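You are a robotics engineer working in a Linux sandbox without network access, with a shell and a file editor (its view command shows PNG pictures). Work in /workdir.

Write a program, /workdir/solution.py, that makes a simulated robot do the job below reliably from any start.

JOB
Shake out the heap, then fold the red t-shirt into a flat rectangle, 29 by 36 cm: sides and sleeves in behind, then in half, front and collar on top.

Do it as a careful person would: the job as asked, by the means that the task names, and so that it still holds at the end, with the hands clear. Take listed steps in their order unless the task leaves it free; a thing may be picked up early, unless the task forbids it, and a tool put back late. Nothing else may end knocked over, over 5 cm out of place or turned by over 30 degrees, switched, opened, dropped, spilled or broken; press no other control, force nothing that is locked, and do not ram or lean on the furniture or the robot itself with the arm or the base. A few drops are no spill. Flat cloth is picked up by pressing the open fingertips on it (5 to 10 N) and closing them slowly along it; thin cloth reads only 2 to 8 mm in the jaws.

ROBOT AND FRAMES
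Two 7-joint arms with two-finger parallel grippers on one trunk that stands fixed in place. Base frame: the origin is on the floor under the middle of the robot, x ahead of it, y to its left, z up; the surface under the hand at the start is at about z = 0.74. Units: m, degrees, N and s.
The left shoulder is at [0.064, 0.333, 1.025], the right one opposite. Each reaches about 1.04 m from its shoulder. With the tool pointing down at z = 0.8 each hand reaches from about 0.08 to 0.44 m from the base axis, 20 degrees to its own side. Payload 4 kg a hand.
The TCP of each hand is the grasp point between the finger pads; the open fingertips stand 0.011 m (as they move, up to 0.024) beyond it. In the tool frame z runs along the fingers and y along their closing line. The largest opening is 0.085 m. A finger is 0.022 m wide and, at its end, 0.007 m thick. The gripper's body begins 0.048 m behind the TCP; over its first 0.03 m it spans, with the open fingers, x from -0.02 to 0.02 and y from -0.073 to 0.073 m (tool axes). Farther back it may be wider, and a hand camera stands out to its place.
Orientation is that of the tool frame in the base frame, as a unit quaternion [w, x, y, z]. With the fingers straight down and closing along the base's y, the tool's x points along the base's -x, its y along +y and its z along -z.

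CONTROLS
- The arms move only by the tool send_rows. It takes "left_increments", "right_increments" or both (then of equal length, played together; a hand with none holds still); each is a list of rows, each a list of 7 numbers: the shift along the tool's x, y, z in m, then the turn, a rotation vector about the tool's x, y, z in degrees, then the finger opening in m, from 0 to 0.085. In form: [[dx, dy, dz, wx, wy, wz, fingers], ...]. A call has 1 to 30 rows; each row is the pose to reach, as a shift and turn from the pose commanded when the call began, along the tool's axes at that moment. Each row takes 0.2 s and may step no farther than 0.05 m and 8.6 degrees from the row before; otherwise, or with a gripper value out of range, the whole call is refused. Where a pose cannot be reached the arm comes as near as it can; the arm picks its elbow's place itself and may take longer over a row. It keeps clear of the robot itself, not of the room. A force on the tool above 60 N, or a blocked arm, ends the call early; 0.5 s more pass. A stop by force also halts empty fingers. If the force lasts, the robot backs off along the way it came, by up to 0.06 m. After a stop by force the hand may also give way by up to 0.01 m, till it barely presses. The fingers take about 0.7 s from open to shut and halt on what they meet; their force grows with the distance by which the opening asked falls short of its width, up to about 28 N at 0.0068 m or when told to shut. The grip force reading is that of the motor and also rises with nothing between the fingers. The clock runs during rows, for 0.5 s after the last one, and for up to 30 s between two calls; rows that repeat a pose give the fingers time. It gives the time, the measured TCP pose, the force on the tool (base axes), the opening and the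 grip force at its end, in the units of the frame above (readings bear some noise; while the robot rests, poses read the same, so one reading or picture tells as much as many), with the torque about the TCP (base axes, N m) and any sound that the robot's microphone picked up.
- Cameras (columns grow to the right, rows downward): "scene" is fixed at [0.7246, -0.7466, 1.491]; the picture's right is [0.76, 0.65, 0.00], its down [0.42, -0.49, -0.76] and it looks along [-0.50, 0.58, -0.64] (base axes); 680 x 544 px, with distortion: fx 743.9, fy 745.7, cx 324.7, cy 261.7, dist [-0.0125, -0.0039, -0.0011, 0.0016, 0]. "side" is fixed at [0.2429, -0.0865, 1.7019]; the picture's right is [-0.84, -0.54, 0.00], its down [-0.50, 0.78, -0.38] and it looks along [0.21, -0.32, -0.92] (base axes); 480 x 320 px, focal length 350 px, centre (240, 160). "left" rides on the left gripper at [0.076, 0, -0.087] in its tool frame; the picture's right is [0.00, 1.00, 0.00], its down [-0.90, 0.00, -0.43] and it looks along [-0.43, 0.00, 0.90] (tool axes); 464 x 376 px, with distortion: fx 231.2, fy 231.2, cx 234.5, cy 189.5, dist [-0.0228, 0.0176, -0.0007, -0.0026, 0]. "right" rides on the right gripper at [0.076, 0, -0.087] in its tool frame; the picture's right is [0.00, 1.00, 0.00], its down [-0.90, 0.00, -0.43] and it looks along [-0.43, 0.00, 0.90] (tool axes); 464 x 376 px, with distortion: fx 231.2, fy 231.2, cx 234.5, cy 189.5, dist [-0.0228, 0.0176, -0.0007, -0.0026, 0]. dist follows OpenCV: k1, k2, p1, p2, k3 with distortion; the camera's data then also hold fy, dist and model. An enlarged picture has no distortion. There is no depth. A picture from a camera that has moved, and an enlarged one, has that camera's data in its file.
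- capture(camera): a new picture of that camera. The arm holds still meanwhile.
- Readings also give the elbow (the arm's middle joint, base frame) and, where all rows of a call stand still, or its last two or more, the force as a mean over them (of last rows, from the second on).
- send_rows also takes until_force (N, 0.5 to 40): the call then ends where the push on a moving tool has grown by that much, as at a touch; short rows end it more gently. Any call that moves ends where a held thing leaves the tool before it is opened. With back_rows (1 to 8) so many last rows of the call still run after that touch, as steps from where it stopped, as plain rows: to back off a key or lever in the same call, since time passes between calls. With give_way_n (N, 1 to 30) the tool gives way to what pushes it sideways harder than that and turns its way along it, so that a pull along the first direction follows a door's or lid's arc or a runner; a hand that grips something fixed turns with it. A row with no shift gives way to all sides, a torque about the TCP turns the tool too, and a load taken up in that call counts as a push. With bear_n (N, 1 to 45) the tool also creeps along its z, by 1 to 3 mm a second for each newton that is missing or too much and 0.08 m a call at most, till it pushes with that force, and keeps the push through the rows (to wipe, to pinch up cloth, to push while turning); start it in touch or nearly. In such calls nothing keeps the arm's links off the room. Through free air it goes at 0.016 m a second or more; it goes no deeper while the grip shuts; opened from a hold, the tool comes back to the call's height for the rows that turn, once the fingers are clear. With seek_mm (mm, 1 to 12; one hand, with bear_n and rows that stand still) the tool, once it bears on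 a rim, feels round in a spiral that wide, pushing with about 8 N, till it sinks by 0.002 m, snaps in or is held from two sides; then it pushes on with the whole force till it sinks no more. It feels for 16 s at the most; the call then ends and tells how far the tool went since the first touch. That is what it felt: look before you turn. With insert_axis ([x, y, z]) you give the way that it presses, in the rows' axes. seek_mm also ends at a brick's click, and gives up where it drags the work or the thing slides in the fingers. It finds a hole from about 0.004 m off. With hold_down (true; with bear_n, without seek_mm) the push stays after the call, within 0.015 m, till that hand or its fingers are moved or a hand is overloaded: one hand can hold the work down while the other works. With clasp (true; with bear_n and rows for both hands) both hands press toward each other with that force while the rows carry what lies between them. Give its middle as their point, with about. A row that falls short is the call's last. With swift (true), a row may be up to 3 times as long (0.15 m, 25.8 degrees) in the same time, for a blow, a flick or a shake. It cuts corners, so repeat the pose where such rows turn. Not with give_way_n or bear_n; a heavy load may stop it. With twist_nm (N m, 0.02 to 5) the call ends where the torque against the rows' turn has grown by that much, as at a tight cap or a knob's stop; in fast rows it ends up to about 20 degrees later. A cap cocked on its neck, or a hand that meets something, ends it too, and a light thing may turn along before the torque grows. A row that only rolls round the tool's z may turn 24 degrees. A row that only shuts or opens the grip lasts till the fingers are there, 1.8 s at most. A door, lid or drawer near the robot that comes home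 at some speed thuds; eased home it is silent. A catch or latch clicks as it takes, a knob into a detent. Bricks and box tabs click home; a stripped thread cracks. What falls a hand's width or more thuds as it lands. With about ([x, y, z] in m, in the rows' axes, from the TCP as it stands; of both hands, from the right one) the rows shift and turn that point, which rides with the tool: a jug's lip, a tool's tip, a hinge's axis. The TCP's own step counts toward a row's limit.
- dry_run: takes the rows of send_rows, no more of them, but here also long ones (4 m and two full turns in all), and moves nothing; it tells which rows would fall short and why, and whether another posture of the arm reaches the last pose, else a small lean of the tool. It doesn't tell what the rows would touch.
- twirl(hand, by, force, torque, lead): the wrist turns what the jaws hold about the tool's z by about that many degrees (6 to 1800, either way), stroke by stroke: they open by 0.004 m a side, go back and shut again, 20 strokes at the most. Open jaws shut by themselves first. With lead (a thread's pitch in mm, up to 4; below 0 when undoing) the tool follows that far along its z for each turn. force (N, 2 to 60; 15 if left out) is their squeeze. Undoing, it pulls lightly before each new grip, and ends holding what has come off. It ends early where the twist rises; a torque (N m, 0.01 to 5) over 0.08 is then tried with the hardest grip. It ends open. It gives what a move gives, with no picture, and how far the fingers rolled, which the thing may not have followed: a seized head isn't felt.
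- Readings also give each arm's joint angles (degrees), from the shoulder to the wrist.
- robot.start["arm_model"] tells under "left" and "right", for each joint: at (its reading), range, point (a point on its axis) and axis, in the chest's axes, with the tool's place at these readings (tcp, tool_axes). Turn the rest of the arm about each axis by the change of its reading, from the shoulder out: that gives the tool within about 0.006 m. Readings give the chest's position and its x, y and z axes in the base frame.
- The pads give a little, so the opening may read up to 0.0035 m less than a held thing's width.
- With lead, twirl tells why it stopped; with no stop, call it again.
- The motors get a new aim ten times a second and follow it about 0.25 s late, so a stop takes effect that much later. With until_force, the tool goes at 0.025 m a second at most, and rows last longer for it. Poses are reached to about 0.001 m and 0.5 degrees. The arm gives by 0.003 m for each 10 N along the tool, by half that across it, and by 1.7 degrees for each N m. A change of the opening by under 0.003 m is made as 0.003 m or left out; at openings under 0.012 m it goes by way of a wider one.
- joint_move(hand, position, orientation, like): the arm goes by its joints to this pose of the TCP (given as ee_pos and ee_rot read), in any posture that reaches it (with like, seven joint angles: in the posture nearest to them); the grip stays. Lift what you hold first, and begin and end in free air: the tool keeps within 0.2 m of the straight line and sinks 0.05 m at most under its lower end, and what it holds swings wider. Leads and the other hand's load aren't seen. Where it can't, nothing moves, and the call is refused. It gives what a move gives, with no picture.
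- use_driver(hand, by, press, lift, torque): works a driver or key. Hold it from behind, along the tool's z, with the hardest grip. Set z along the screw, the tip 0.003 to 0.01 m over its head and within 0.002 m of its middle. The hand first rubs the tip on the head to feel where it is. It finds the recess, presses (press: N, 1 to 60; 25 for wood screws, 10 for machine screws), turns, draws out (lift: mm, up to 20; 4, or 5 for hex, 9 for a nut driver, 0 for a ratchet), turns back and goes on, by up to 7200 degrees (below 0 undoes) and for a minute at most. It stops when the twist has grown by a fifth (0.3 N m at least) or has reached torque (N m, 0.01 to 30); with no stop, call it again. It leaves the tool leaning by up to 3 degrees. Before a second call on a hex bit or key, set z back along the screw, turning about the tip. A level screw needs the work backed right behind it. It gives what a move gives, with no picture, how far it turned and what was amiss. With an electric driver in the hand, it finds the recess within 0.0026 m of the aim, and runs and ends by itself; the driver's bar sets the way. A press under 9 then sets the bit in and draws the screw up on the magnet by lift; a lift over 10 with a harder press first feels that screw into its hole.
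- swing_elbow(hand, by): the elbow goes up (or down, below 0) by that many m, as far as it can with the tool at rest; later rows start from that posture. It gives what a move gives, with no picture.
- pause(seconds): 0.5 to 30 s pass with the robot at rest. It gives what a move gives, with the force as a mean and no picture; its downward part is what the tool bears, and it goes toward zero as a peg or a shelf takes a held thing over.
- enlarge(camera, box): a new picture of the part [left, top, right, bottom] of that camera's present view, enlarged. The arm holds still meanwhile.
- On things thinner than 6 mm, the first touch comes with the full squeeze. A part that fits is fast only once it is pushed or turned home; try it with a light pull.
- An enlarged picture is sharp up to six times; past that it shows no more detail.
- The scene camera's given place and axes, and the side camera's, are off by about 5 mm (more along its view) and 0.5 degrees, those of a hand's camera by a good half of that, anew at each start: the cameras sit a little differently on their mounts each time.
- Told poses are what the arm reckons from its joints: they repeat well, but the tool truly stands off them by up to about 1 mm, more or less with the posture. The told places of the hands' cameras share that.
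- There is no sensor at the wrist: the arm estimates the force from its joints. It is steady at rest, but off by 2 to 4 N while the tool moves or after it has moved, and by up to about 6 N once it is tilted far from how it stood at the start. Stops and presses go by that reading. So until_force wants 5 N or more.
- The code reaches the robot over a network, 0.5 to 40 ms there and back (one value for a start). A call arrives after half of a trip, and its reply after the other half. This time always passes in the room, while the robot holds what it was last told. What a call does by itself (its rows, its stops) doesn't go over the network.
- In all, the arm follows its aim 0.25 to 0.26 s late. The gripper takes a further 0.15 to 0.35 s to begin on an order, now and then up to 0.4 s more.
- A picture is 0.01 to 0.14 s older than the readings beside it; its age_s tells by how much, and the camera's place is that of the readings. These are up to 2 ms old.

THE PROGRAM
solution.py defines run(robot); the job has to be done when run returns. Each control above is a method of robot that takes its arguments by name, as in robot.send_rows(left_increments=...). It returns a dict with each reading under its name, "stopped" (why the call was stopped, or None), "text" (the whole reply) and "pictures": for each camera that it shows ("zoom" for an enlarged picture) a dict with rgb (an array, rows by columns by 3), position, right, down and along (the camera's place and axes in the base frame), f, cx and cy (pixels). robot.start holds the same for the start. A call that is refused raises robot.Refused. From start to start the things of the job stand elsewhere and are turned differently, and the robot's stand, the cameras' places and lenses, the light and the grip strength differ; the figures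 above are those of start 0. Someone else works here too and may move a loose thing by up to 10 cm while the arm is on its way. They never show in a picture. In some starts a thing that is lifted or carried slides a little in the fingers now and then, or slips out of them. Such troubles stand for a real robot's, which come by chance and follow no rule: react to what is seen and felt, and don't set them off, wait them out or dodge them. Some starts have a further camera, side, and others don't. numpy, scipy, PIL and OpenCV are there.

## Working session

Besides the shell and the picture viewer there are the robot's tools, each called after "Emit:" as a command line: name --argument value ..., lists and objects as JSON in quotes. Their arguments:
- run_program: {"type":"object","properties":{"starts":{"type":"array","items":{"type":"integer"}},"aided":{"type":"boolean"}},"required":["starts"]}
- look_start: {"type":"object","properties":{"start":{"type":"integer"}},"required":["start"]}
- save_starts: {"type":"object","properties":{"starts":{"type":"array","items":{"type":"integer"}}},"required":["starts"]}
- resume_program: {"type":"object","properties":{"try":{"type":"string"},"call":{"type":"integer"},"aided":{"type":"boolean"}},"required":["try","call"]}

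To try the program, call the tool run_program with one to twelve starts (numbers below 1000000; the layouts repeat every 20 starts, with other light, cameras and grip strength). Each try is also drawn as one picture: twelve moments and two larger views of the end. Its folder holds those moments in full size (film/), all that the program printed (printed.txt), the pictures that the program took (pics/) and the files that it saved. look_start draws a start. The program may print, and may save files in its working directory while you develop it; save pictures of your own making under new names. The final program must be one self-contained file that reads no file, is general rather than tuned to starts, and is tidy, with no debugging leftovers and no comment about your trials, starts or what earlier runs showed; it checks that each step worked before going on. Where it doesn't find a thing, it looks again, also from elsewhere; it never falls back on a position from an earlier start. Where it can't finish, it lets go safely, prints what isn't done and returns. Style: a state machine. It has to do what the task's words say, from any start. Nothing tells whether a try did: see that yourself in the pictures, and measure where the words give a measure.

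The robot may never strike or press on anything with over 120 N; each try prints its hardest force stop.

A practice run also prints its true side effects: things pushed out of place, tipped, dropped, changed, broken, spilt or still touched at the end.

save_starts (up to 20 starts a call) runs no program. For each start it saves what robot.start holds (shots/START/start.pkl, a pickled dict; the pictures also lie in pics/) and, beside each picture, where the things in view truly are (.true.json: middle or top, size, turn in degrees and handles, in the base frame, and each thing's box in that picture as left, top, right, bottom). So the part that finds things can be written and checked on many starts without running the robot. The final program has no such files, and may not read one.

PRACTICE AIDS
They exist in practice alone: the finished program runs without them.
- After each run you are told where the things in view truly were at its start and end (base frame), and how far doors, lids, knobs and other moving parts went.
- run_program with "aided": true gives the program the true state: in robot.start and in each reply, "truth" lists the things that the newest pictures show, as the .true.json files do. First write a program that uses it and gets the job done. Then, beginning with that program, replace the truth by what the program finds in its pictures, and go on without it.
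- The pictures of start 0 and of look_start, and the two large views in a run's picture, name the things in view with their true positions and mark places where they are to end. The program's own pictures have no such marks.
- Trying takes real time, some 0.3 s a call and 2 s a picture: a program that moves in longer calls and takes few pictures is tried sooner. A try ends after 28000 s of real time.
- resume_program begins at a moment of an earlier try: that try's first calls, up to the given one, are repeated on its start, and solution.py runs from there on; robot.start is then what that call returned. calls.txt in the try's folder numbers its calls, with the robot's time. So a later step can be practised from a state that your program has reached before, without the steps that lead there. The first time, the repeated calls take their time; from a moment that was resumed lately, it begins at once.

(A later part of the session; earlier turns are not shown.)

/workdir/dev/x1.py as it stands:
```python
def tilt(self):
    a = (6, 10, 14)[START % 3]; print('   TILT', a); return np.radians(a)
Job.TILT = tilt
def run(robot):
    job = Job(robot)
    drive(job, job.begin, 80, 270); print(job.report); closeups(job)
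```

View /workdir/view/a.jpg

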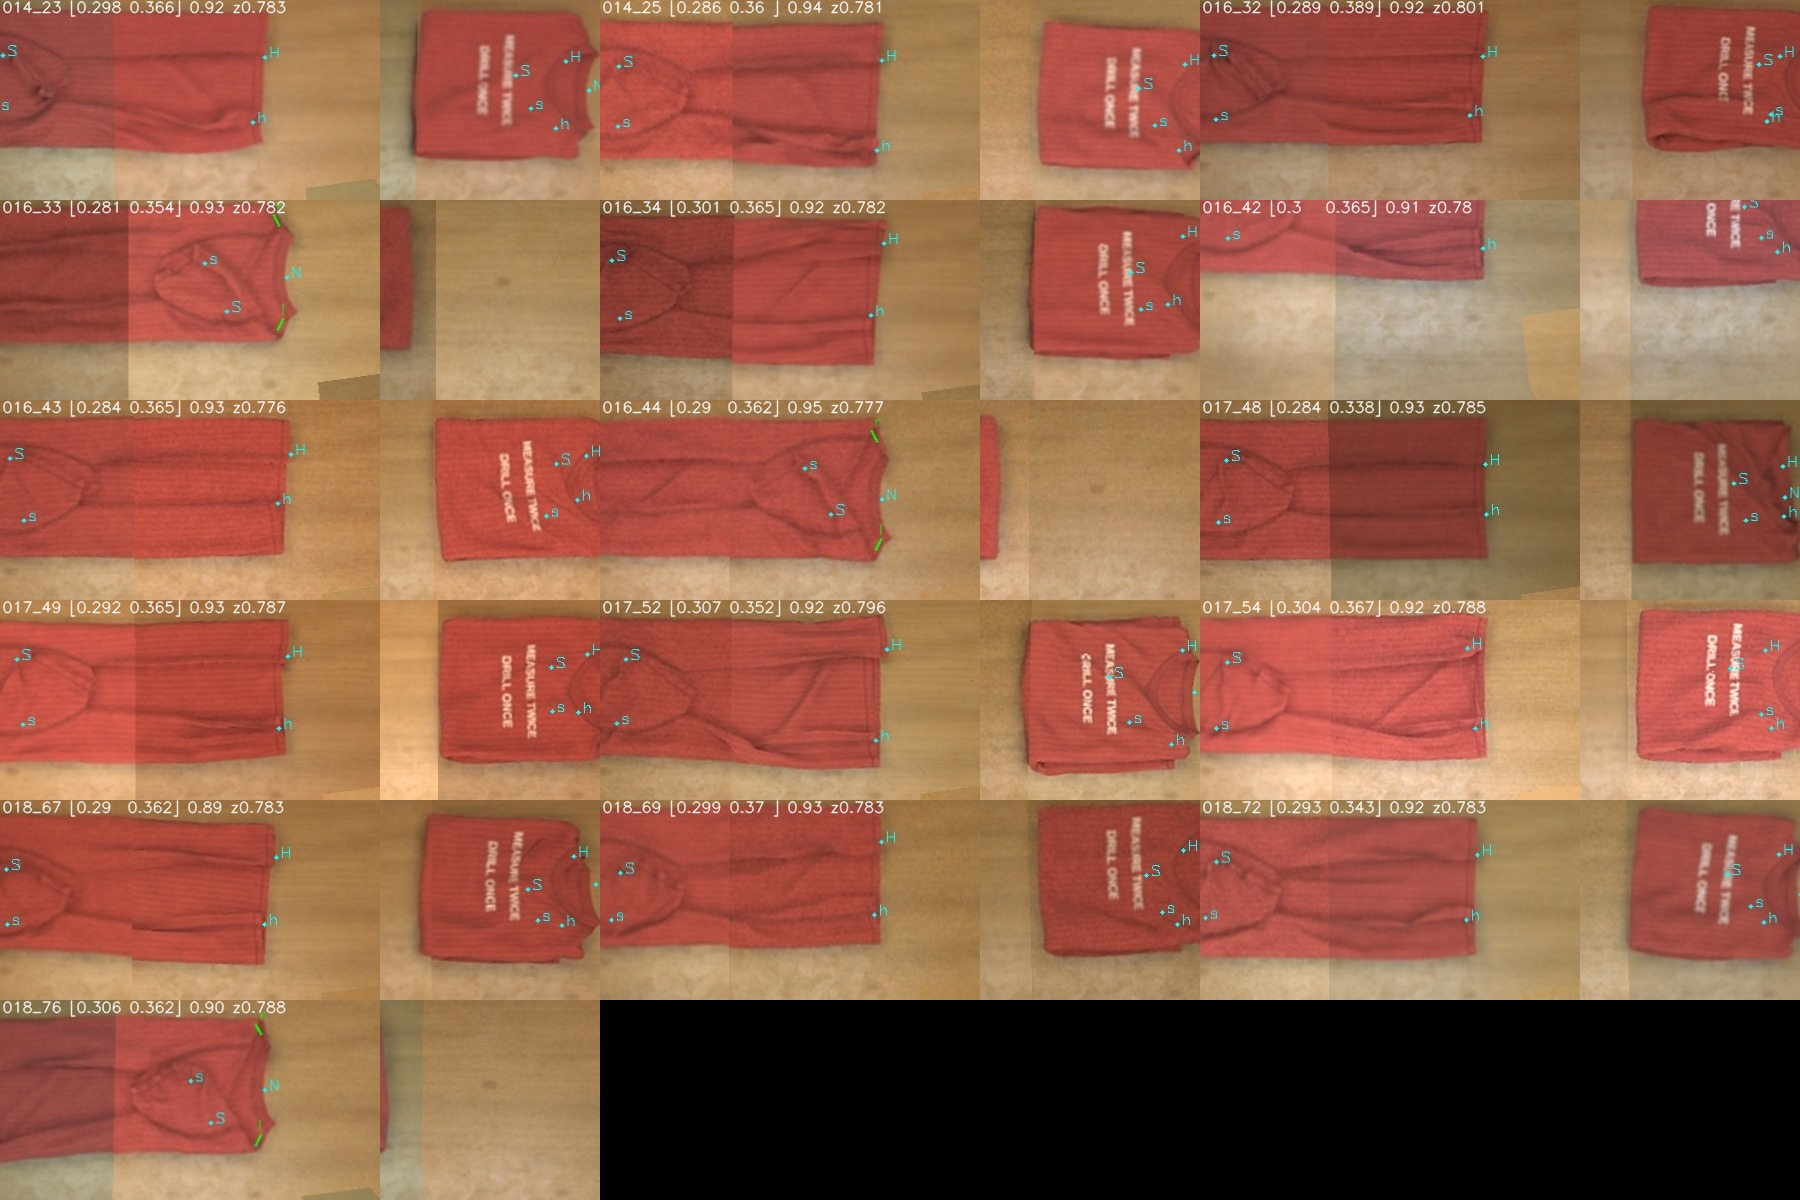

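```bash
cd /workdir/dev; wc -l core.py core_016.py dbg.py x1.py; cat core.py
```

```text
  884 core.py
  835 core_016.py
   76 dbg.py
    6 x1.py
 1801 total
"""Shake out the heaped red t-shirt, spread it and fold it to 29 by 36 cm.

Points on the table are complex numbers x + iy in the base frame. Points on the shirt are
complex too: the real part runs towards the collar, the imaginary part across the chest.
"""
from collections import namedtuple

import cv2
import numpy as np
from scipy.ndimage import gaussian_filter1d
from scipy.spatial.transform import Rotation

HANDS = ("left", "right")
SIDE = {"left": 1, "right": -1}
OTHER = {"left": "right", "right": "left"}
SHOULDER = {hand: 0.06 + 0.33j * SIDE[hand] for hand in HANDS}
SHOULDER_Z, UPPER_ARM, FOREARM, HAND_LENGTH = 1.025, 0.421, 0.314, 0.31
TABLE_Z = 0.74
MID_Y = -0.02
SHELF_X, SHELF_Z, MAST_GAP = 0.6, 1.18, 0.22
WORKSPACE = [0.2, -0.85, TABLE_Z + 0.015], [0.94, 0.75, 1.7]
WIDE, PINCH, SHUT = 0.085, 0.045, 0.0
FINGERTIP = 0.0215
LEANS = (np.arange(-96, 97, 3)[:, None] + 1j * np.arange(-96, 97, 3)).ravel()
TIME_LIMIT = 1800

FOLDED_WIDTH, FOLDED_LENGTH = 0.29, 0.36
STRIP_WIDTH = FOLDED_WIDTH - 0.01
HALF_OUTLINE = np.array([-0.018, -0.016 + 0.03j, -0.010 + 0.056j, 0.076j, -0.016 + 0.091j,
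                         -0.070 + 0.2j, -0.172 + 0.36j, -0.285 + 0.275j, -0.27 + 0.228j,
                         -0.66 + 0.223j, -0.66])
SEAM, CUFF, HEM_CORNER = HALF_OUTLINE[[5, 6, 9]]
HEM_LENGTH = 2 * HEM_CORNER.imag

CELL, MAP_CORNER, MAP_SHAPE = 0.002, 1.06 + 0.66j, (480, 860)
MAP = MAP_CORNER - CELL * (np.arange(MAP_SHAPE[0])[:, None] + 1j * np.arange(MAP_SHAPE[1]))
STEP = 0.004

Goal = namedtuple("Goal", "position rotation opening", defaults=(None, None, None))


# ---------------------------------------------------------------- geometry

def unit(z):
    return z / abs(z)


def dot(a, b):
    return (a * np.conj(b)).real


def xyz(point, z):
    return np.array([point.real, point.imag, z])


def flat(position):
    return position[0] + 1j * position[1]


def mirror(point, origin, direction):
    return origin + direction * np.conj((point - origin) / direction)


def resample(points):
    arc = np.r_[0, np.cumsum(abs(np.diff(points)))]
    at = np.arange(0, arc[-1], STEP)
    return np.interp(at, arc, points.real) + 1j * np.interp(at, arc, points.imag)


def tool(heading, lean=0j):
    """Fingers down with the camera towards heading, then tipped by lean (degrees) its way."""
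    upright = Rotation.from_euler("xz", [np.pi, np.angle(heading)])
    return Rotation.from_rotvec([lean.imag, -lean.real, 0], degrees=True) * upright


def outward(hand, point):
    return unit(point - SHOULDER[hand])


def easy_lean(hand, position, wanted=0j, level=None):
    """The lean nearest to the wanted one that suits the arm and keeps the wrist off shelf and mast.

    A lean along the direction level is avoided as far as can be.
    """
    tilt, way = np.radians(abs(LEANS)), np.angle(LEANS)
    fingers = np.c_[np.sin(tilt) * np.cos(way), np.sin(tilt) * np.sin(way), -np.cos(tilt)]
    wrist = position - HAND_LENGTH * fingers
    arm = wrist - xyz(SHOULDER[hand], SHOULDER_Z)
    reach = np.linalg.norm(arm, axis=1)
    arm /= reach[:, None]
    sag = xyz(outward(hand, flat(position)), -1)
    sag = sag - (arm @ sag)[:, None] * arm
    sag /= np.linalg.norm(sag, axis=1)[:, None]
    inner = np.arccos(np.clip((FOREARM**2 + reach**2 - UPPER_ARM**2) / (2 * FOREARM * reach), -1, 1))
    bend = np.cos(inner) * (arm * fingers).sum(1) + np.sin(inner) * (sag * fingers).sum(1)
    strains = (reach - 0.71, 0.29 - reach, (np.cos(np.radians(102)) - bend) / 5,
               np.minimum(wrist[:, 0] - SHELF_X, wrist[:, 2] - SHELF_Z), MAST_GAP - abs(flat(wrist.T)))
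    cost = abs(LEANS - wanted) ** 2 + 1e6 * np.maximum(strains, 0).sum(0)
    if level is not None:
        cost += 8 * dot(LEANS, level) ** 2
    return LEANS[np.argmin(cost)]


def easy_goal(hand, point, z, heading, lean=0j, opening=None):
    position = xyz(point, z)
    return Goal(position, tool(heading, easy_lean(hand, position, lean)), opening)


def free_goal(hand, point, z, pitch=0, opening=None):
    """A pose with the wrist at ease, the fingers pitched away from the shoulder."""
    heading = outward(hand, point)
    return easy_goal(hand, point, z, heading, pitch * heading, opening)


# ---------------------------------------------------------------- seeing

def project(picture, points):
    rays = points - picture["position"]
    depth = np.maximum(rays @ picture["along"], 1e-3)
    x, y = rays @ picture["right"] / depth, rays @ picture["down"] / depth
    k1, k2, p1, p2, _ = picture.get("dist", [0] * 5)
    r = np.minimum(x * x + y * y, 4)
    scale = 1 + k1 * r + k2 * r * r
    u = x * scale + 2 * p1 * x * y + p2 * (r + 2 * x * x)
    v = y * scale + p1 * (r + 2 * y * y) + 2 * p2 * x * y
    return ((u * picture["f"] + picture["cx"]).astype(np.float32),
            (v * picture.get("fy", picture["f"]) + picture["cy"]).astype(np.float32))


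def past_fingers(picture):
    """The pixels of a hand camera that its own open fingers leave free."""
    free = np.ones(picture["rgb"].shape[:2], np.uint8)
    finger = np.array([[70, 25], [112, 25], [150, 80], [250, 100], [250, 200], [0, 200],
                       [0, 125], [92, 125], [70, 70]])
    for side in (1, -1):
        cv2.fillPoly(free, [(finger * [side, 1] + [picture["cx"], picture["cy"]]).astype(np.int32)], 0)
    return free


def top_view(pictures, z):
    """The pictures laid on the plane at height z, each where it looks down most steeply."""
    points = np.dstack([MAP.real, MAP.imag, np.full(MAP_SHAPE, z)])
    image, best = np.zeros(MAP_SHAPE + (3,), np.uint8), np.zeros(MAP_SHAPE)
    for picture in pictures:
        u, v = project(picture, points)
        rays = points - picture["position"]
        steep = -rays[..., 2] / np.linalg.norm(rays, axis=2)
        steep *= cv2.remap(past_fingers(picture), u, v, cv2.INTER_NEAREST) * (rays @ picture["along"] > 0.05)
        better = steep > best
        image[better] = cv2.remap(picture["rgb"], u, v, cv2.INTER_CUBIC)[better]
        best[better] = steep[better]
    return image


def redness(image):
    colour = cv2.GaussianBlur(image.astype(np.float32), (0, 0), 0.8)
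    return (colour[..., 0] - 2 * colour[..., 1] + colour[..., 2]) / (colour.sum(2) + 25)


class View:
    """The red cloth as seen from above."""

    def __init__(self, pictures, z=TABLE_Z + 0.008):
        self.image = top_view(pictures, z)
        red = cv2.morphologyEx((redness(self.image) > 0.14).astype(np.uint8), cv2.MORPH_OPEN, np.ones((3, 3)))
        contours, _ = cv2.findContours(red, cv2.RETR_EXTERNAL, cv2.CHAIN_APPROX_NONE)
        self.area = 0.0
        if not contours:
            return
        contour = max(contours, key=cv2.contourArea)
        self.mask = cv2.fillPoly(np.zeros_like(red), [contour], 1) > 0
        self.cloth = MAP[self.mask]
        self.area = len(self.cloth) * CELL**2
        self.print = MAP[(cv2.erode(self.mask.astype(np.uint8), np.ones((9, 9))) > 0) & (red == 0)]
        edge = MAP[contour[:, 0, 1], contour[:, 0, 0]]
        if (edge.conj() * np.roll(edge, -1)).imag.sum() < 0:
            edge = edge[::-1]
        edge = gaussian_filter1d(edge, 1.5, mode="wrap")
        self.edge = resample(np.r_[edge, edge[0]])

    def farthest(self, point):
        return self.edge[np.argmax(abs(self.edge - point))]

    def extreme(self, direction, among=slice(None)):
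        edge = self.edge[among]
        return edge[np.argmax(dot(edge, direction))]

    def nearest(self, point):
        return self.edge[np.argmin(abs(self.edge - point))]

    def inward(self, tip):
        return unit(self.cloth[abs(self.cloth - tip) < 0.05].mean() - tip)

    def inset(self, tip, depth=0.025):
        return tip + depth * self.inward(tip)

    def lobe(self, held):
        """A sleeve or corner that sticks out sideways from a shirt trailed from held, if there is one."""
        before, after = np.roll(self.edge, 12), np.roll(self.edge, -12)
        bulges = ((before - self.edge) / unit(after - before)).imag * (abs(abs(self.edge - held) - 0.33) < 0.09)
        return self.edge[np.argmax(bulges)] if bulges.max() > 0.015 else None

    def sleeve(self):
        """A sleeve of a shirt that lies doubled, its fold away from the robot: the lobe beside the hem."""
        tip = self.extreme(-1)
        hem, neck = sorted((self.extreme(1j), self.extreme(-1j)), key=lambda end: abs(abs(end - tip) - HEM_LENGTH))
        middle = (tip + hem) / 2
        if not (-0.07 < abs(hem - tip) - HEM_LENGTH < 0.1 and abs(self.nearest(middle) - middle) < 0.025):
            return tip
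        return self.extreme(1j * (tip - neck) * np.sign((tip - neck).imag), abs(self.edge - neck) < 0.4)

    def shows_collar(self, up):
        """Whether a collar stands out beyond the corners at that end of the folded shirt."""
        edge = (self.edge - self.cloth.mean()) / up
        edge = edge[(edge.real > 0.1) & (abs(edge.imag) < 0.125)]
        collar, corners = edge.real[abs(edge.imag) < 0.08], edge.real[abs(edge.imag) > 0.1]
        return len(collar) * len(corners) > 0 and collar.mean() - corners.mean() > 0.001

    def rectangle(self):
        """The short and the long side of the smallest rectangle round the cloth."""
        return sorted(cv2.minAreaRect(np.c_[self.edge.real, self.edge.imag].astype(np.float32))[1])

    def shows_print(self, chest):
        return np.sum(abs(self.print - chest) < 0.15) > 60

    def match(self, before, after):
        """For each edge point taken as the middle of the neck: the misfit, turn and origin.

        The shirt's outline is compared for the lengths before and after that point, and gentle
        bending counts for little.
        """
        steps = np.arange(-round(before / STEP), round(after / STEP) + 1)
        shape = resample(HALF_OUTLINE)[abs(steps)]
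        shape = shape.real + 1j * np.sign(steps) * shape.imag
        pieces = self.edge[(np.arange(len(self.edge))[:, None] + steps) % len(self.edge)]
        middles = pieces.mean(1)
        pieces, centred = pieces - middles[:, None], shape - shape.mean()
        turns = unit(pieces @ centred.conj())
        errors = ((pieces / turns[:, None] - centred) / unit(np.gradient(shape))).imag
        bends = np.linalg.qr(np.vander(np.linspace(-1, 1, len(steps)), 4))[0]
        misfits = np.sqrt(((errors - 0.75 * errors @ bends @ bends.T) ** 2).mean(1))
        return misfits, turns, middles - turns * shape.mean()

    def is_square(self, corner):
        """Whether the outline makes a clean right angle at this edge point."""
        index, steps = np.argmin(abs(self.edge - corner)), np.arange(10, 36)
        before, after = (self.edge[(index + way * steps) % len(self.edge)].mean() - corner for way in (-1, 1))
        return 72 < np.degrees(np.angle(before / after)) < 106


class Shirt:
    """The shirt's parts in a view, found from its collar with both shoulders or with one sleeve."""

    def __init__(self, view):
        self.view = view
        both, turns, origins = view.match(0.18, 0.18)
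        misfits = np.min([both / 0.0036, view.match(0.1, 0.46)[0] / 0.0058, view.match(0.46, 0.1)[0] / 0.0058], 0)
        self.neck = int(np.argmin(misfits))
        self.misfit, self.up, self.origin = misfits[self.neck], turns[self.neck], origins[self.neck]
        self.found = self.misfit < min(1, 4.4 * view.area)
        self.near = 1 if (1j * self.up).real < 0 else -1
        self.face_up = view.shows_print(self.place(-0.17))

    def place(self, point, side=1):
        return self.origin + self.up * (point.real + 1j * side * point.imag)

    def own(self, point):
        return (point - self.origin) / self.up

    def shoulder(self, across, side):
        """The point of the top edge that lies so far from the shirt's middle line."""
        edge = self.view.edge[(self.neck + side * np.arange(62)) % len(self.view.edge)]
        return edge[np.argmin(abs(side * self.own(edge).imag - across))]

    def seam(self):
        return self.shoulder(SEAM.imag, self.near)

    def hem_corner(self):
        return self.view.extreme(self.up * (-1 + 1j * self.near))

    def lies_across(self):
        """Whether the shirt lies spread across the table, one whole side towards the robot."""
        return (self.view.area > 0.235 and abs(self.up.imag) > 0.9
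                and 0.5 < abs(self.hem_corner() - self.seam()) < 0.68)

    def ready_to_fold(self):
        corner = self.hem_corner()
        return (self.face_up and self.view.area > 0.28 and self.view.is_square(corner)
                and abs(corner - self.seam()) > 0.54 and self.near * self.own(corner).imag > 0.1)


class Strip:
    """A shirt whose far side is folded in, measured from that fold."""

    def __init__(self, view, up):
        self.view = view
        middle = view.cloth.mean()
        far = view.edge[(view.edge.real > middle.real) & (abs(view.edge.imag - middle.imag) < 0.22)]
        slope, offset = np.polyfit(far.imag, far.real, 1)
        self.waviness = np.std(far.real - slope * far.imag)
        self.origin = offset + (slope + 1j) * middle.imag
        self.up, self.across = unit(slope + 1j) * np.sign(up.imag), unit(-1 + 1j * slope)
        self.edge = self.own(view.edge)
        self.top, self.length = self.edge.real.max(), np.ptp(self.edge.real)

    def own(self, point):
        return dot(point - self.origin, self.up) + 1j * dot(point - self.origin, self.across)

    def place(self, point):
        return self.origin + point.real * self.up + point.imag * self.across

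    def is_straight(self):
        return self.waviness < 0.008 and 0.62 < self.length < 0.72

    def widths(self):
        """The width at nine places, from the shoulders down to the hem."""
        stations = self.top - np.linspace(0.15, 0.95, 9) * self.length
        return np.array([self.edge.imag[abs(self.edge.real - station) < 0.015].max() for station in stations])

    def top_edge(self, across):
        return self.edge.real[abs(self.edge.imag - across) < 0.01].max() + 1j * across


# ---------------------------------------------------------------- moving

class Arms:
    """Both arms, moved through goals in the base frame."""

    def __init__(self, robot):
        self.robot, self.reading = robot, robot.start
        self.opening = {hand: WIDE if self.gap(hand) > 0.02 else SHUT for hand in HANDS}

    def call(self, control, **arguments):
        reply = getattr(self.robot, control)(**arguments)
        if "left_ee_pos" in reply:
            self.reading = reply
        return reply

    def position(self, hand):
        return np.array(self.reading[hand + "_ee_pos"])

    def point(self, hand):
        return flat(self.position(hand))

    def rotation(self, hand):
        return Rotation.from_quat(np.roll(self.reading[hand + "_ee_rot"], -1))

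    def lean(self, hand):
        fingers = self.rotation(hand).apply([0, 0, 1])
        return np.degrees(np.arccos(np.clip(-fingers[2], -1, 1))) * np.exp(1j * np.angle(flat(fingers)))
< truncated lines 357-575 >
...ding([hand]) else None

    def shake_and_lay(self, drop, far, stretch=0.0, middle=MID_Y, tilt=0.0):
        """Lift the shirt with both hands, shake it and lay it down away from the robot.

        It hangs down by drop and its held edge ends at x = far. The hands first go apart by
        stretch, or until the cloth is tight.
        """
        arms = self.arms
        line = arms.point("left") - arms.point("right")
        headings = {hand: 1j if dot(arms.heading(hand), line) > 0 else -1j for hand in HANDS}
        span, top = arms.span(), TABLE_Z + drop + 0.12

        def both(x, z, pitch, laid=0.0):
            goals = {}
            for hand in HANDS:
                lower = span * max(0, -SIDE[hand] * np.sin(tilt))
                point = x - laid * lower + 1j * (middle + SIDE[hand] * span * np.cos(tilt) / 2)
                goals[hand] = easy_goal(hand, point, z - (1 - laid) * lower, headings[hand], pitch)
            return goals

        arms.move({hand: arms.shifted(hand, rise=0.05) for hand in HANDS}, both(0.5, 1.0, 10), pace=2)
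        if not arms.holding():
            return False
        for hand in HANDS:
            arms.settle_elbow(hand)
        if not (arms.move(both(0.47, top, 60), pace=2) and arms.holding()):
            return False
        if stretch > 0:
            slack = arms.move({hand: arms.shifted(hand, 0.5j * SIDE[hand] * stretch) for hand in HANDS}, until_force=5)
            span = arms.span()
            if not slack:
                span -= 0.02
                arms.move(both(0.47, top, 60), pace=2)
        if not (arms.holding() and self.shake(HANDS)):
            return False
        back = far - drop - 0.005
        arrived = arms.move({**both(back, TABLE_Z + drop + 0.05, 55), "rows": 6}, both(back, TABLE_Z + drop + 0.04, 55),
                            {**both(back + 0.05, TABLE_Z + drop - 0.03, 50), "rows": 2},
                            both((back + far) / 2, TABLE_Z + drop * 0.54, 25), both(far, TABLE_Z + 0.04, 0, 1), pace=2)
        if not (arrived and arms.holding()):
            return False
        self.release()
        return True

    def carry_over(self, targets, arch, height, wipe):
        """Carry what both hands pinch to the targets and leave it there, raised by height.

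        Each hand's way is arched by the share arch of its length.
        """
        arms, legs = self.arms, []
        for angle in np.linspace(0, np.pi, 9)[1:]:
            leg, part = {}, (1 - np.cos(angle)) / 2
            for hand in HANDS:
                way = targets[hand] - arms.point(hand)
                z = TABLE_Z + 0.026 + part * height + arch * abs(way) * np.sin(angle)
                leg[hand] = easy_goal(hand, arms.point(hand) + part * way, z, arms.heading(hand),
                                      (1 - part) * arms.lean(hand))
            legs.append(leg)
        if not (arms.move(*legs) and arms.holding()):
            return False
        self.release(wipe=wipe)
        return True

    def put_down(self):
        """Lay whatever is held on the table and let go."""
        arms = self.arms
        hands = [hand for hand in HANDS if arms.holding([hand])]
        if hands and max(arms.position(hand)[2] for hand in hands) > TABLE_Z + 0.12:
            width = min(arms.span(), 0.5) / 2 * (len(hands) - 1)
            goals = {hand: park_goal(hand) for hand in HANDS}
            goals.update({hand: free_goal(hand, 0.58 + 1j * SIDE[hand] * width, TABLE_Z + 0.08) for hand in hands})
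            arms.move(goals, pace=2)
        self.release()


# ---------------------------------------------------------------- the job

class Job:
    """The state machine: each state acts, checks and returns the next state."""

    def __init__(self, robot):
        self.hands = Handling(robot)
        self.arms = self.hands.arms
        self.view = self.shirt = self.holder = self.seam = self.up = None
        self.heaps = self.passes = self.surveys = self.misses = 0
        self.report = "Not done: the shirt could not be spread and folded."

    def late(self):
        return self.arms.reading["t"] > TIME_LIMIT

    def begin(self):
        for hand in HANDS:
            self.arms.joint_move(hand, look_goal(hand))
        return self.survey

    def survey(self):
        """Look at the shirt and choose the step that brings it nearer to lying flat, front up."""
        self.view = self.hands.look()
        self.surveys += 1
        if self.view.area < 0.01:
            return self.search
        if self.view.area < 0.1 or self.surveys > 8:
            return self.pick_up
        shirt = self.shirt = Shirt(self.view)
        if self.view.area < 0.15 or not shirt.found:
            return self.pick_up
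        if not shirt.lies_across():
            return self.lay_by_shoulders
        self.up = shirt.up
        return self.fold_first_side if shirt.ready_to_fold() else self.turn_over

    def search(self):
        for shift in (-0.35j, 0.25j, 0.12, -0.1):
            self.view = self.hands.look(shift=shift)
            if self.view.area >= 0.01:
                return self.pick_up
        self.report = "Not done: the shirt is nowhere to be seen, so it is not folded."
        return self.give_up

    def retry(self, state):
        """After a pinch that caught nothing: let go and try again, or start afresh."""
        self.hands.put_down()
        self.misses += 1
        return state if self.misses % 3 else self.start_afresh

    def recover(self):
        """After a carry that went wrong: go on from the hand that still holds, if only one does."""
        self.passes = 0
        holders = [hand for hand in HANDS if self.arms.holding([hand])]
        if len(holders) == 1 and not self.late() and holders[0] != self.holder:
            self.holder = holders[0]
            return self.shake_out
        self.hands.put_down()
        return self.survey

    def start_afresh(self):
        self.surveys = np.inf
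        return self.survey

    def pick_up(self):
        """Pinch a tip of the shirt: a sleeve or a near tip if it is laid out, else one after another."""
        if self.late():
            return self.give_up
        self.heaps += 1
        self.passes = 0
        laid_out = self.view.area > 0.1 and self.heaps % 5
        tip = self.view.extreme(-1 + 0.6j * (-1) ** self.heaps if laid_out else np.exp(2.4j * self.heaps))
        if self.surveys == 1 and self.heaps % 5 > 0 and np.ptp(self.view.edge.imag) > 0.65:
            tip = self.view.sleeve()
        if not 0.24 < tip.real < 0.8:
            tip = self.view.nearest(0.5 + 0.3j * (-1) ** self.heaps + 1j * self.view.cloth.mean().imag)
        return self.take(tip)

    def take(self, tip):
        self.holder = "left" if tip.imag > -0.2 else "right"
        return self.shake_out if self.hands.pinch_tip(self.holder, self.view, tip) else self.retry(self.start_afresh)

    def shake_out(self):
        """Shake the shirt from one hand and pass on to another tip, until two opposite tips are held."""
        holder, other = self.holder, OTHER[self.holder]
        view = self.view = self.hands.shake_and_trail(holder)
        if view is None or view.area < 0.02:
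            return self.recover
        held = self.arms.point(holder)
        tip, lobe = view.farthest(held), view.lobe(held)
        self.passes += 1
        opposite = abs(tip - held) > 0.715 - 0.011 * self.passes or self.passes == 6
        if not opposite and self.passes % 2 and abs(tip - held) > 0.56 and lobe is not None:
            self.hands.release([holder])
            return self.take(lobe)
        if not opposite and self.passes in (2, 3):
            tip = view.extreme(unit(tip - held) * np.exp(0.9j * SIDE[holder]))
        if not self.hands.pinch_tip(other, view, tip):
            return self.retry(self.start_afresh)
        if opposite:
            return self.lay_by_tips
        self.hands.release([holder])
        self.holder = other
        return self.shake_out

    def lay_by_tips(self):
        """Lay the shirt doubled between two opposite tips, which brings its shoulders to light."""
        self.holder, self.surveys = None, 0
        return self.survey if self.hands.shake_and_lay(0.48, 0.75, 0.79 - self.arms.span()) else self.recover

    def lay_by_shoulders(self):
        """Hang the shirt by its shoulders and lay it down, which opens the hem."""
        points = [self.view.inset(self.shirt.shoulder(SEAM.imag, side), 0.022) for side in (1, -1)]
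        if not self.hands.pinch_pair(share_out(*points)):
            return self.retry(self.survey)
        if not self.hands.shake_and_lay(0.6, 0.85, middle=0.1):
            return self.recover
        self.seam = self.arms.point("right")
        return self.lay_by_side

    def lay_by_side(self):
        """Take the shirt by its right cuff and hem corner, in the hands that bring the front on top."""
        view = self.view = self.hands.look()
        if view.area < 0.18:
            return self.survey
        corner = view.extreme(-1 - 1j)
        if not 0.48 < abs(self.seam - corner) < 0.68:
            return self.start_afresh
        seam = view.nearest(self.seam + 0.02)
        cuff = view.extreme(-1 - 1j, abs(view.edge - seam) < 0.15)
        self.up = 1j if view.shows_print(view.cloth.mean() + 0.13) else -1j
        return self.spread(cuff, corner)

    def turn_over(self):
        """Take the shirt by its near cuff and hem corner, which brings the other face on top."""
        view, across = self.view, 1j * self.up * np.sign(self.up.imag)
        cuff = view.extreme(across + 0.3 * self.up, view.edge.real > 0.235)
        return self.spread(cuff, view.extreme(across - self.up, dot(cuff - view.edge, self.up) > 0.25))

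    def spread(self, cuff, corner):
        """Hang the shirt by a cuff and the hem corner below it, shake it and lay it open across the table."""
        self.up = 1j * np.sign(self.up.imag)
        hand = "left" if self.up.imag > 0 else "right"
        if not self.hands.pinch_pair({hand: self.view.inset(cuff, 0.02), OTHER[hand]: self.view.inset(corner)}):
            return self.retry(self.survey)
        stretch = abs(CUFF - HEM_CORNER) - 0.025 - self.arms.span()
        return self.check_spread if self.hands.shake_and_lay(0.69, 0.92, stretch, 0.0, self.TILT() * self.up.imag) else self.recover

    def check_spread(self):
        view = self.view = self.hands.look()
        self.surveys += 1
        if view.area < 0.24 or self.surveys > 8:
            return self.survey
        shirt = self.shirt = Shirt(view)
        if shirt.found and dot(shirt.up, self.up) > 0.85 and shirt.ready_to_fold() and self.arms.reading['t'] > 215:
            return self.fold_first_side
        return self.turn_over

    def fold_first_side(self):
        """Turn the shirt face down by its fold line, so that this side falls in behind."""
        shirt, side = self.shirt, self.shirt.near
        top = shirt.shoulder(FOLDED_WIDTH / 2, side)
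        hem = self.view.nearest(shirt.hem_corner() - 1j * side * shirt.up * (HEM_CORNER.imag - FOLDED_WIDTH / 2))
        along = unit(hem - top)
        self.up = 1j * np.sign(shirt.up.imag)
        if not self.hands.pinch_pair(share_out(top + 0.022 * along, hem - 0.032 * along)):
            return self.retry(self.survey)
        laid = self.hands.shake_and_lay(0.5, 0.735, 0.025, middle=0.0)
        return self.fold_second_side if laid else self.recover

    def fold_second_side(self):
        """Fold the near side and its sleeve over onto the back."""
        view = self.view = self.hands.look()
        if view.area < 0.23:
            return self.survey
        strip = Strip(view, self.up)
        corner, cuff = view.extreme(strip.across - strip.up), view.extreme(strip.across + 0.3 * strip.up)
        if not (strip.is_straight() and abs(strip.widths()[4:-1] - 0.37).max() < 0.03
                and abs(strip.own(corner).imag - 0.37) < 0.04 and strip.own(cuff).imag > 0.45):
            return self.survey
        points = share_out(view.inset(cuff), view.inset(corner))
        line = strip.place(1j * STRIP_WIDTH)
        targets = {hand: mirror(point, line, strip.up) + 0.025 * strip.across for hand, point in points.items()}
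        headings = {hand: strip.up * easy_heading(hand, [(points[hand], strip.up), (targets[hand], strip.up)])
                    for hand in HANDS}
        if not self.hands.pinch(points, headings):
            return self.retry(self.fold_second_side)
        folded = self.hands.carry_over(targets, 0.36, 0.016, -0.04 * strip.across)
        return self.fold_in_half if folded else self.recover

    def fold_in_half(self):
        """Carry the shoulders over onto the hem, which brings front and collar on top."""
        view = self.view = self.hands.look(TABLE_Z + 0.012)
        if view.area < 0.15:
            return self.start_afresh
        strip = Strip(view, self.up)
        widths = strip.widths()
        if not (strip.is_straight() and abs(widths[:4] - STRIP_WIDTH).max() < 0.025
                and 0.235 < widths.min() and widths.max() < STRIP_WIDTH + 0.03):
            return self.start_afresh
        self.up = strip.up
        sides = dict(zip(HANDS, (-1, 1) if strip.up.imag > 0 else (1, -1)))
        points = {hand: strip.place(strip.top_edge(widths[0] / 2 + 0.11 * side) - 0.014)
                  for hand, side in sides.items()}
        line = strip.place(strip.top - FOLDED_LENGTH + 0j)
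        targets = {hand: mirror(point, line, strip.across) + 0.04 * strip.up for hand, point in points.items()}
        slopes = {hand: unit(0.5 * side * strip.up - strip.across) for hand, side in sides.items()}
        if not self.hands.pinch(points, slopes, {hand: (18 + 6 * side) * slopes[hand] for hand, side in sides.items()}):
            return self.retry(self.fold_in_half)
        return self.inspect if self.hands.carry_over(targets, 0.2, 0.035, -0.06 * strip.up) else self.recover

    def inspect(self):
        """Measure the folded shirt; begin again unless it is a full rectangle of the right size, front up."""
        view = self.view = self.hands.look(TABLE_Z + 0.02)
        if view.area < 0.05:
            return self.start_afresh
        width, length = view.rectangle()
        if (max(abs(width - FOLDED_WIDTH), abs(length - FOLDED_LENGTH)) > 0.022
                or view.area < 0.87 * width * length
                or not (view.shows_print(view.cloth.mean()) and view.shows_collar(-self.up))):
            return self.start_afresh
        self.report = f"The shirt is shaken out and folded to {100 * width:.1f} by {100 * length:.1f} cm."
        return None

    def give_up(self):
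        self.hands.put_down()
        self.hands.withdraw()
        return None


def run(robot):
    job = Job(robot)
    state, refusals = job.begin, 0
    while state and refusals < 8:
        try:
            state = state()
        except robot.Refused:
            refusals += 1
            state = job.recover if refusals < 6 else job.give_up
    print(job.report)
```

```bash
cd /workdir/dev; cat dbg.py x1.py; cat sum.sh
```

```text
# ================================================================ DEV ONLY
import os, sys, time, pickle
np.set_printoptions(precision=3, suppress=True)
_LOG = open('log.txt', 'w') if 'runs' in os.getcwd() else sys.stdout
_print = print
def print(*a, **k): _print(*a, file=_LOG, flush=True)
START = int(''.join(c for c in os.getcwd().split('start')[-1].split('_')[0] if c.isdigit()) or 0) if 'start' in os.getcwd() else 0
class D: n = 0; calls = 0; state = ''; views = 0; last = None; arms = None; job = None
def cell(p): q = (MAP_CORNER - p) / CELL; return int(round(q.imag)), int(round(q.real))
def truth():
    t = [t for t in D.arms.reading.get('truth', []) if 'own_corners' in t]
    return t[0] if t else None
_call = Arms.call
def call(self, control, **a):
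    D.arms = self; t = self.reading['t']; w = time.time(); D.calls += 1
    try: r = _call(self, control, **a)
    except Exception as e: print('REFUSED', control, e); raise
    who = [sys._getframe(2).f_code.co_name]
    if control in ('send_rows', 'joint_move', 'swing_elbow'):
        hs = [h for h in HANDS if h + '_increments' in a or a.get('hand') == h]; L = self.reading
        print(f"#{D.calls} {who[0]}/{control[:2]}{len(a.get(hs[0]+'_increments', []))} {L['t']-t:.1f}s r{time.time()-w:.0f} t{L['t']}", *[f"|{h[0]} {np.round(L[h+'_ee_pos'],3)} F{np.round(L[h+'_force']).astype(int).tolist()} o{L[h+'_opening']*1000:.1f} q{np.round(L[h+'_joint angles']).astype(int).tolist()}".replace(', ', ',') for h in hs])
        if r['stopped']: print('   STOP', r['stopped'][:110])
        for l in r['text'].split('\n'):
            if 'short' in l or 'sound' in l: print('   TEXT', l[:300])
    elif control == 'dry_run':
        if 'short' in r['text']: print('   DRY', r['text'][:200])
    elif control in ('capture', 'enlarge'):
        D.n += 1; p = r['pictures'][a['camera'] if control == 'capture' else 'zoom']
        pickle.dump(dict(pic=p, rep={k: v for k, v in r.items() if k != 'pictures'}), open(f"snap_{D.n:03d}_{a['camera']}_{D.state if control == 'capture' else 'zoom'}.pkl", 'wb'))
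    return r
Arms.call = call
def save_top():
    cv2.imwrite(D.name, D.last)
_view = View.__init__
def view(self, *a, **k):
    _view(self, *a, **k)
    if D.arms is None: return
    im = self.image[..., ::-1].copy(); t = truth(); D.views += 1
    if t:
        for n, c in zip('HhSsN', t['own_corners'] + [t['neck']]):
            u, v = cell(c[0] + 1j * c[1]); cv2.circle(im, (u, v), 2, (255, 255, 0), -1); cv2.putText(im, n, (u + 4, v), 0, 0.5, (255, 255, 0), 1)
        print('   TRUTH', t['own_corners'], 'neck', t['neck'], 'open', t['lies_open'], 'top', t['top_z'])
    D.last = im; D.name = f'top_{D.views:02d}_{D.state}.jpg'; save_top()
    if self.area > 0:
        rect = cv2.minAreaRect(np.c_[self.edge.real, self.edge.imag].astype(np.float32))
        s = Shirt(self)
        print(f'   VIEW {D.views} call {D.calls} area {self.area:.3f} rect {np.round(sorted(rect[1]),3)} fill {self.area/rect[1][0]/rect[1][1]:.2f} collar {s.misfit:.2f} up {np.degrees(np.angle(s.up)):.0f} face {s.face_up} hem {s.lies_across()}')
View.__init__ = view
_pinch = Handling.pinch
def pinch(self, points, headings, *a, **k):
    if D.last is not None:
        for h, p in points.items():
            cv2.line(D.last, cell(p - 0.011 * headings[h]), cell(p + 0.011 * headings[h]), (0, 255, 0), 2); cv2.putText(D.last, h[0], cell(p + 0.02), 0, 0.5, (0, 255, 0), 1)
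        save_top()
    return _pinch(self, points, headings, *a, **k)
Handling.pinch = pinch
def drive(job, state, limit=14, tmax=330):
    t0 = job.arms.reading['t']; D.job = job
    for _ in range(limit):
        D.state = state.__name__; print('STATE', D.state)
        state = state()
        if not state or (job.arms.reading['t'] - t0 > tmax and not state.__name__.startswith(('fold', 'insp'))): break
def closeups(job):
    if job.arms.miss({h: look_goal(h) for h in HANDS}) > 0.05: return
    for h in HANDS:
        p = job.arms.picture(h); c = job.view.cloth.mean(); u, v = project(p, xyz(c, 0.76)[None]); u, v = int(u[0]), int(v[0])
        r = job.arms.call('enlarge', camera=h, box=[max(0, u - 100), max(0, v - 81), min(464, u + 100), min(376, v + 81)])
        cv2.imwrite(f'end_{h}.jpg', r['pictures']['zoom']['rgb'][..., ::-1])
    cv2.imwrite('end_scene.jpg', job.arms.picture('scene')['rgb'][..., ::-1])
_strip = Strip.__init__
def strip(self, *a):
    _strip(self, *a)
    print(f'   STRIP wav {self.waviness*1000:.1f} len {self.length:.3f} widths', self.widths())
Strip.__init__ = strip
def tilt(self):
    a = (6, 10, 14)[START % 3]; print('   TILT', a); return np.radians(a)
Job.TILT = tilt
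def run(robot):
    job = Job(robot)
    drive(job, job.begin, 80, 270); print(job.report); closeups(job)
#!/bin/bash
for d in /workdir/runs/$1_*; do echo "== $(basename $d)"; awk '/^STATE/{printf "%s%s", (n++?" > ":""), $2} /^#/{t=$5; c=$1; w=$2} /VIEW/&&!/area 0.0|area 0.1[0-3]/{printf " [v%s a%s c%s %s%s]", $2,$6,$(NF-6),($(NF-2)=="True"?"F":""),($NF=="True"?"H":"")} /left the tool/{printf " !SLIP(%s %s %s)", c,w,$6} /limit at|blocked/{printf " !FORCE(%s %s)",c,w} /TEXT.*short/{printf " !short(%s %s)",c,w} /REFUSED/{printf " !REFUSED"} END{print "",t}' $d/log.txt | sed 's/shake_out/rope/g; s/lay_by_//g; s/survey/sv/g'; done
```

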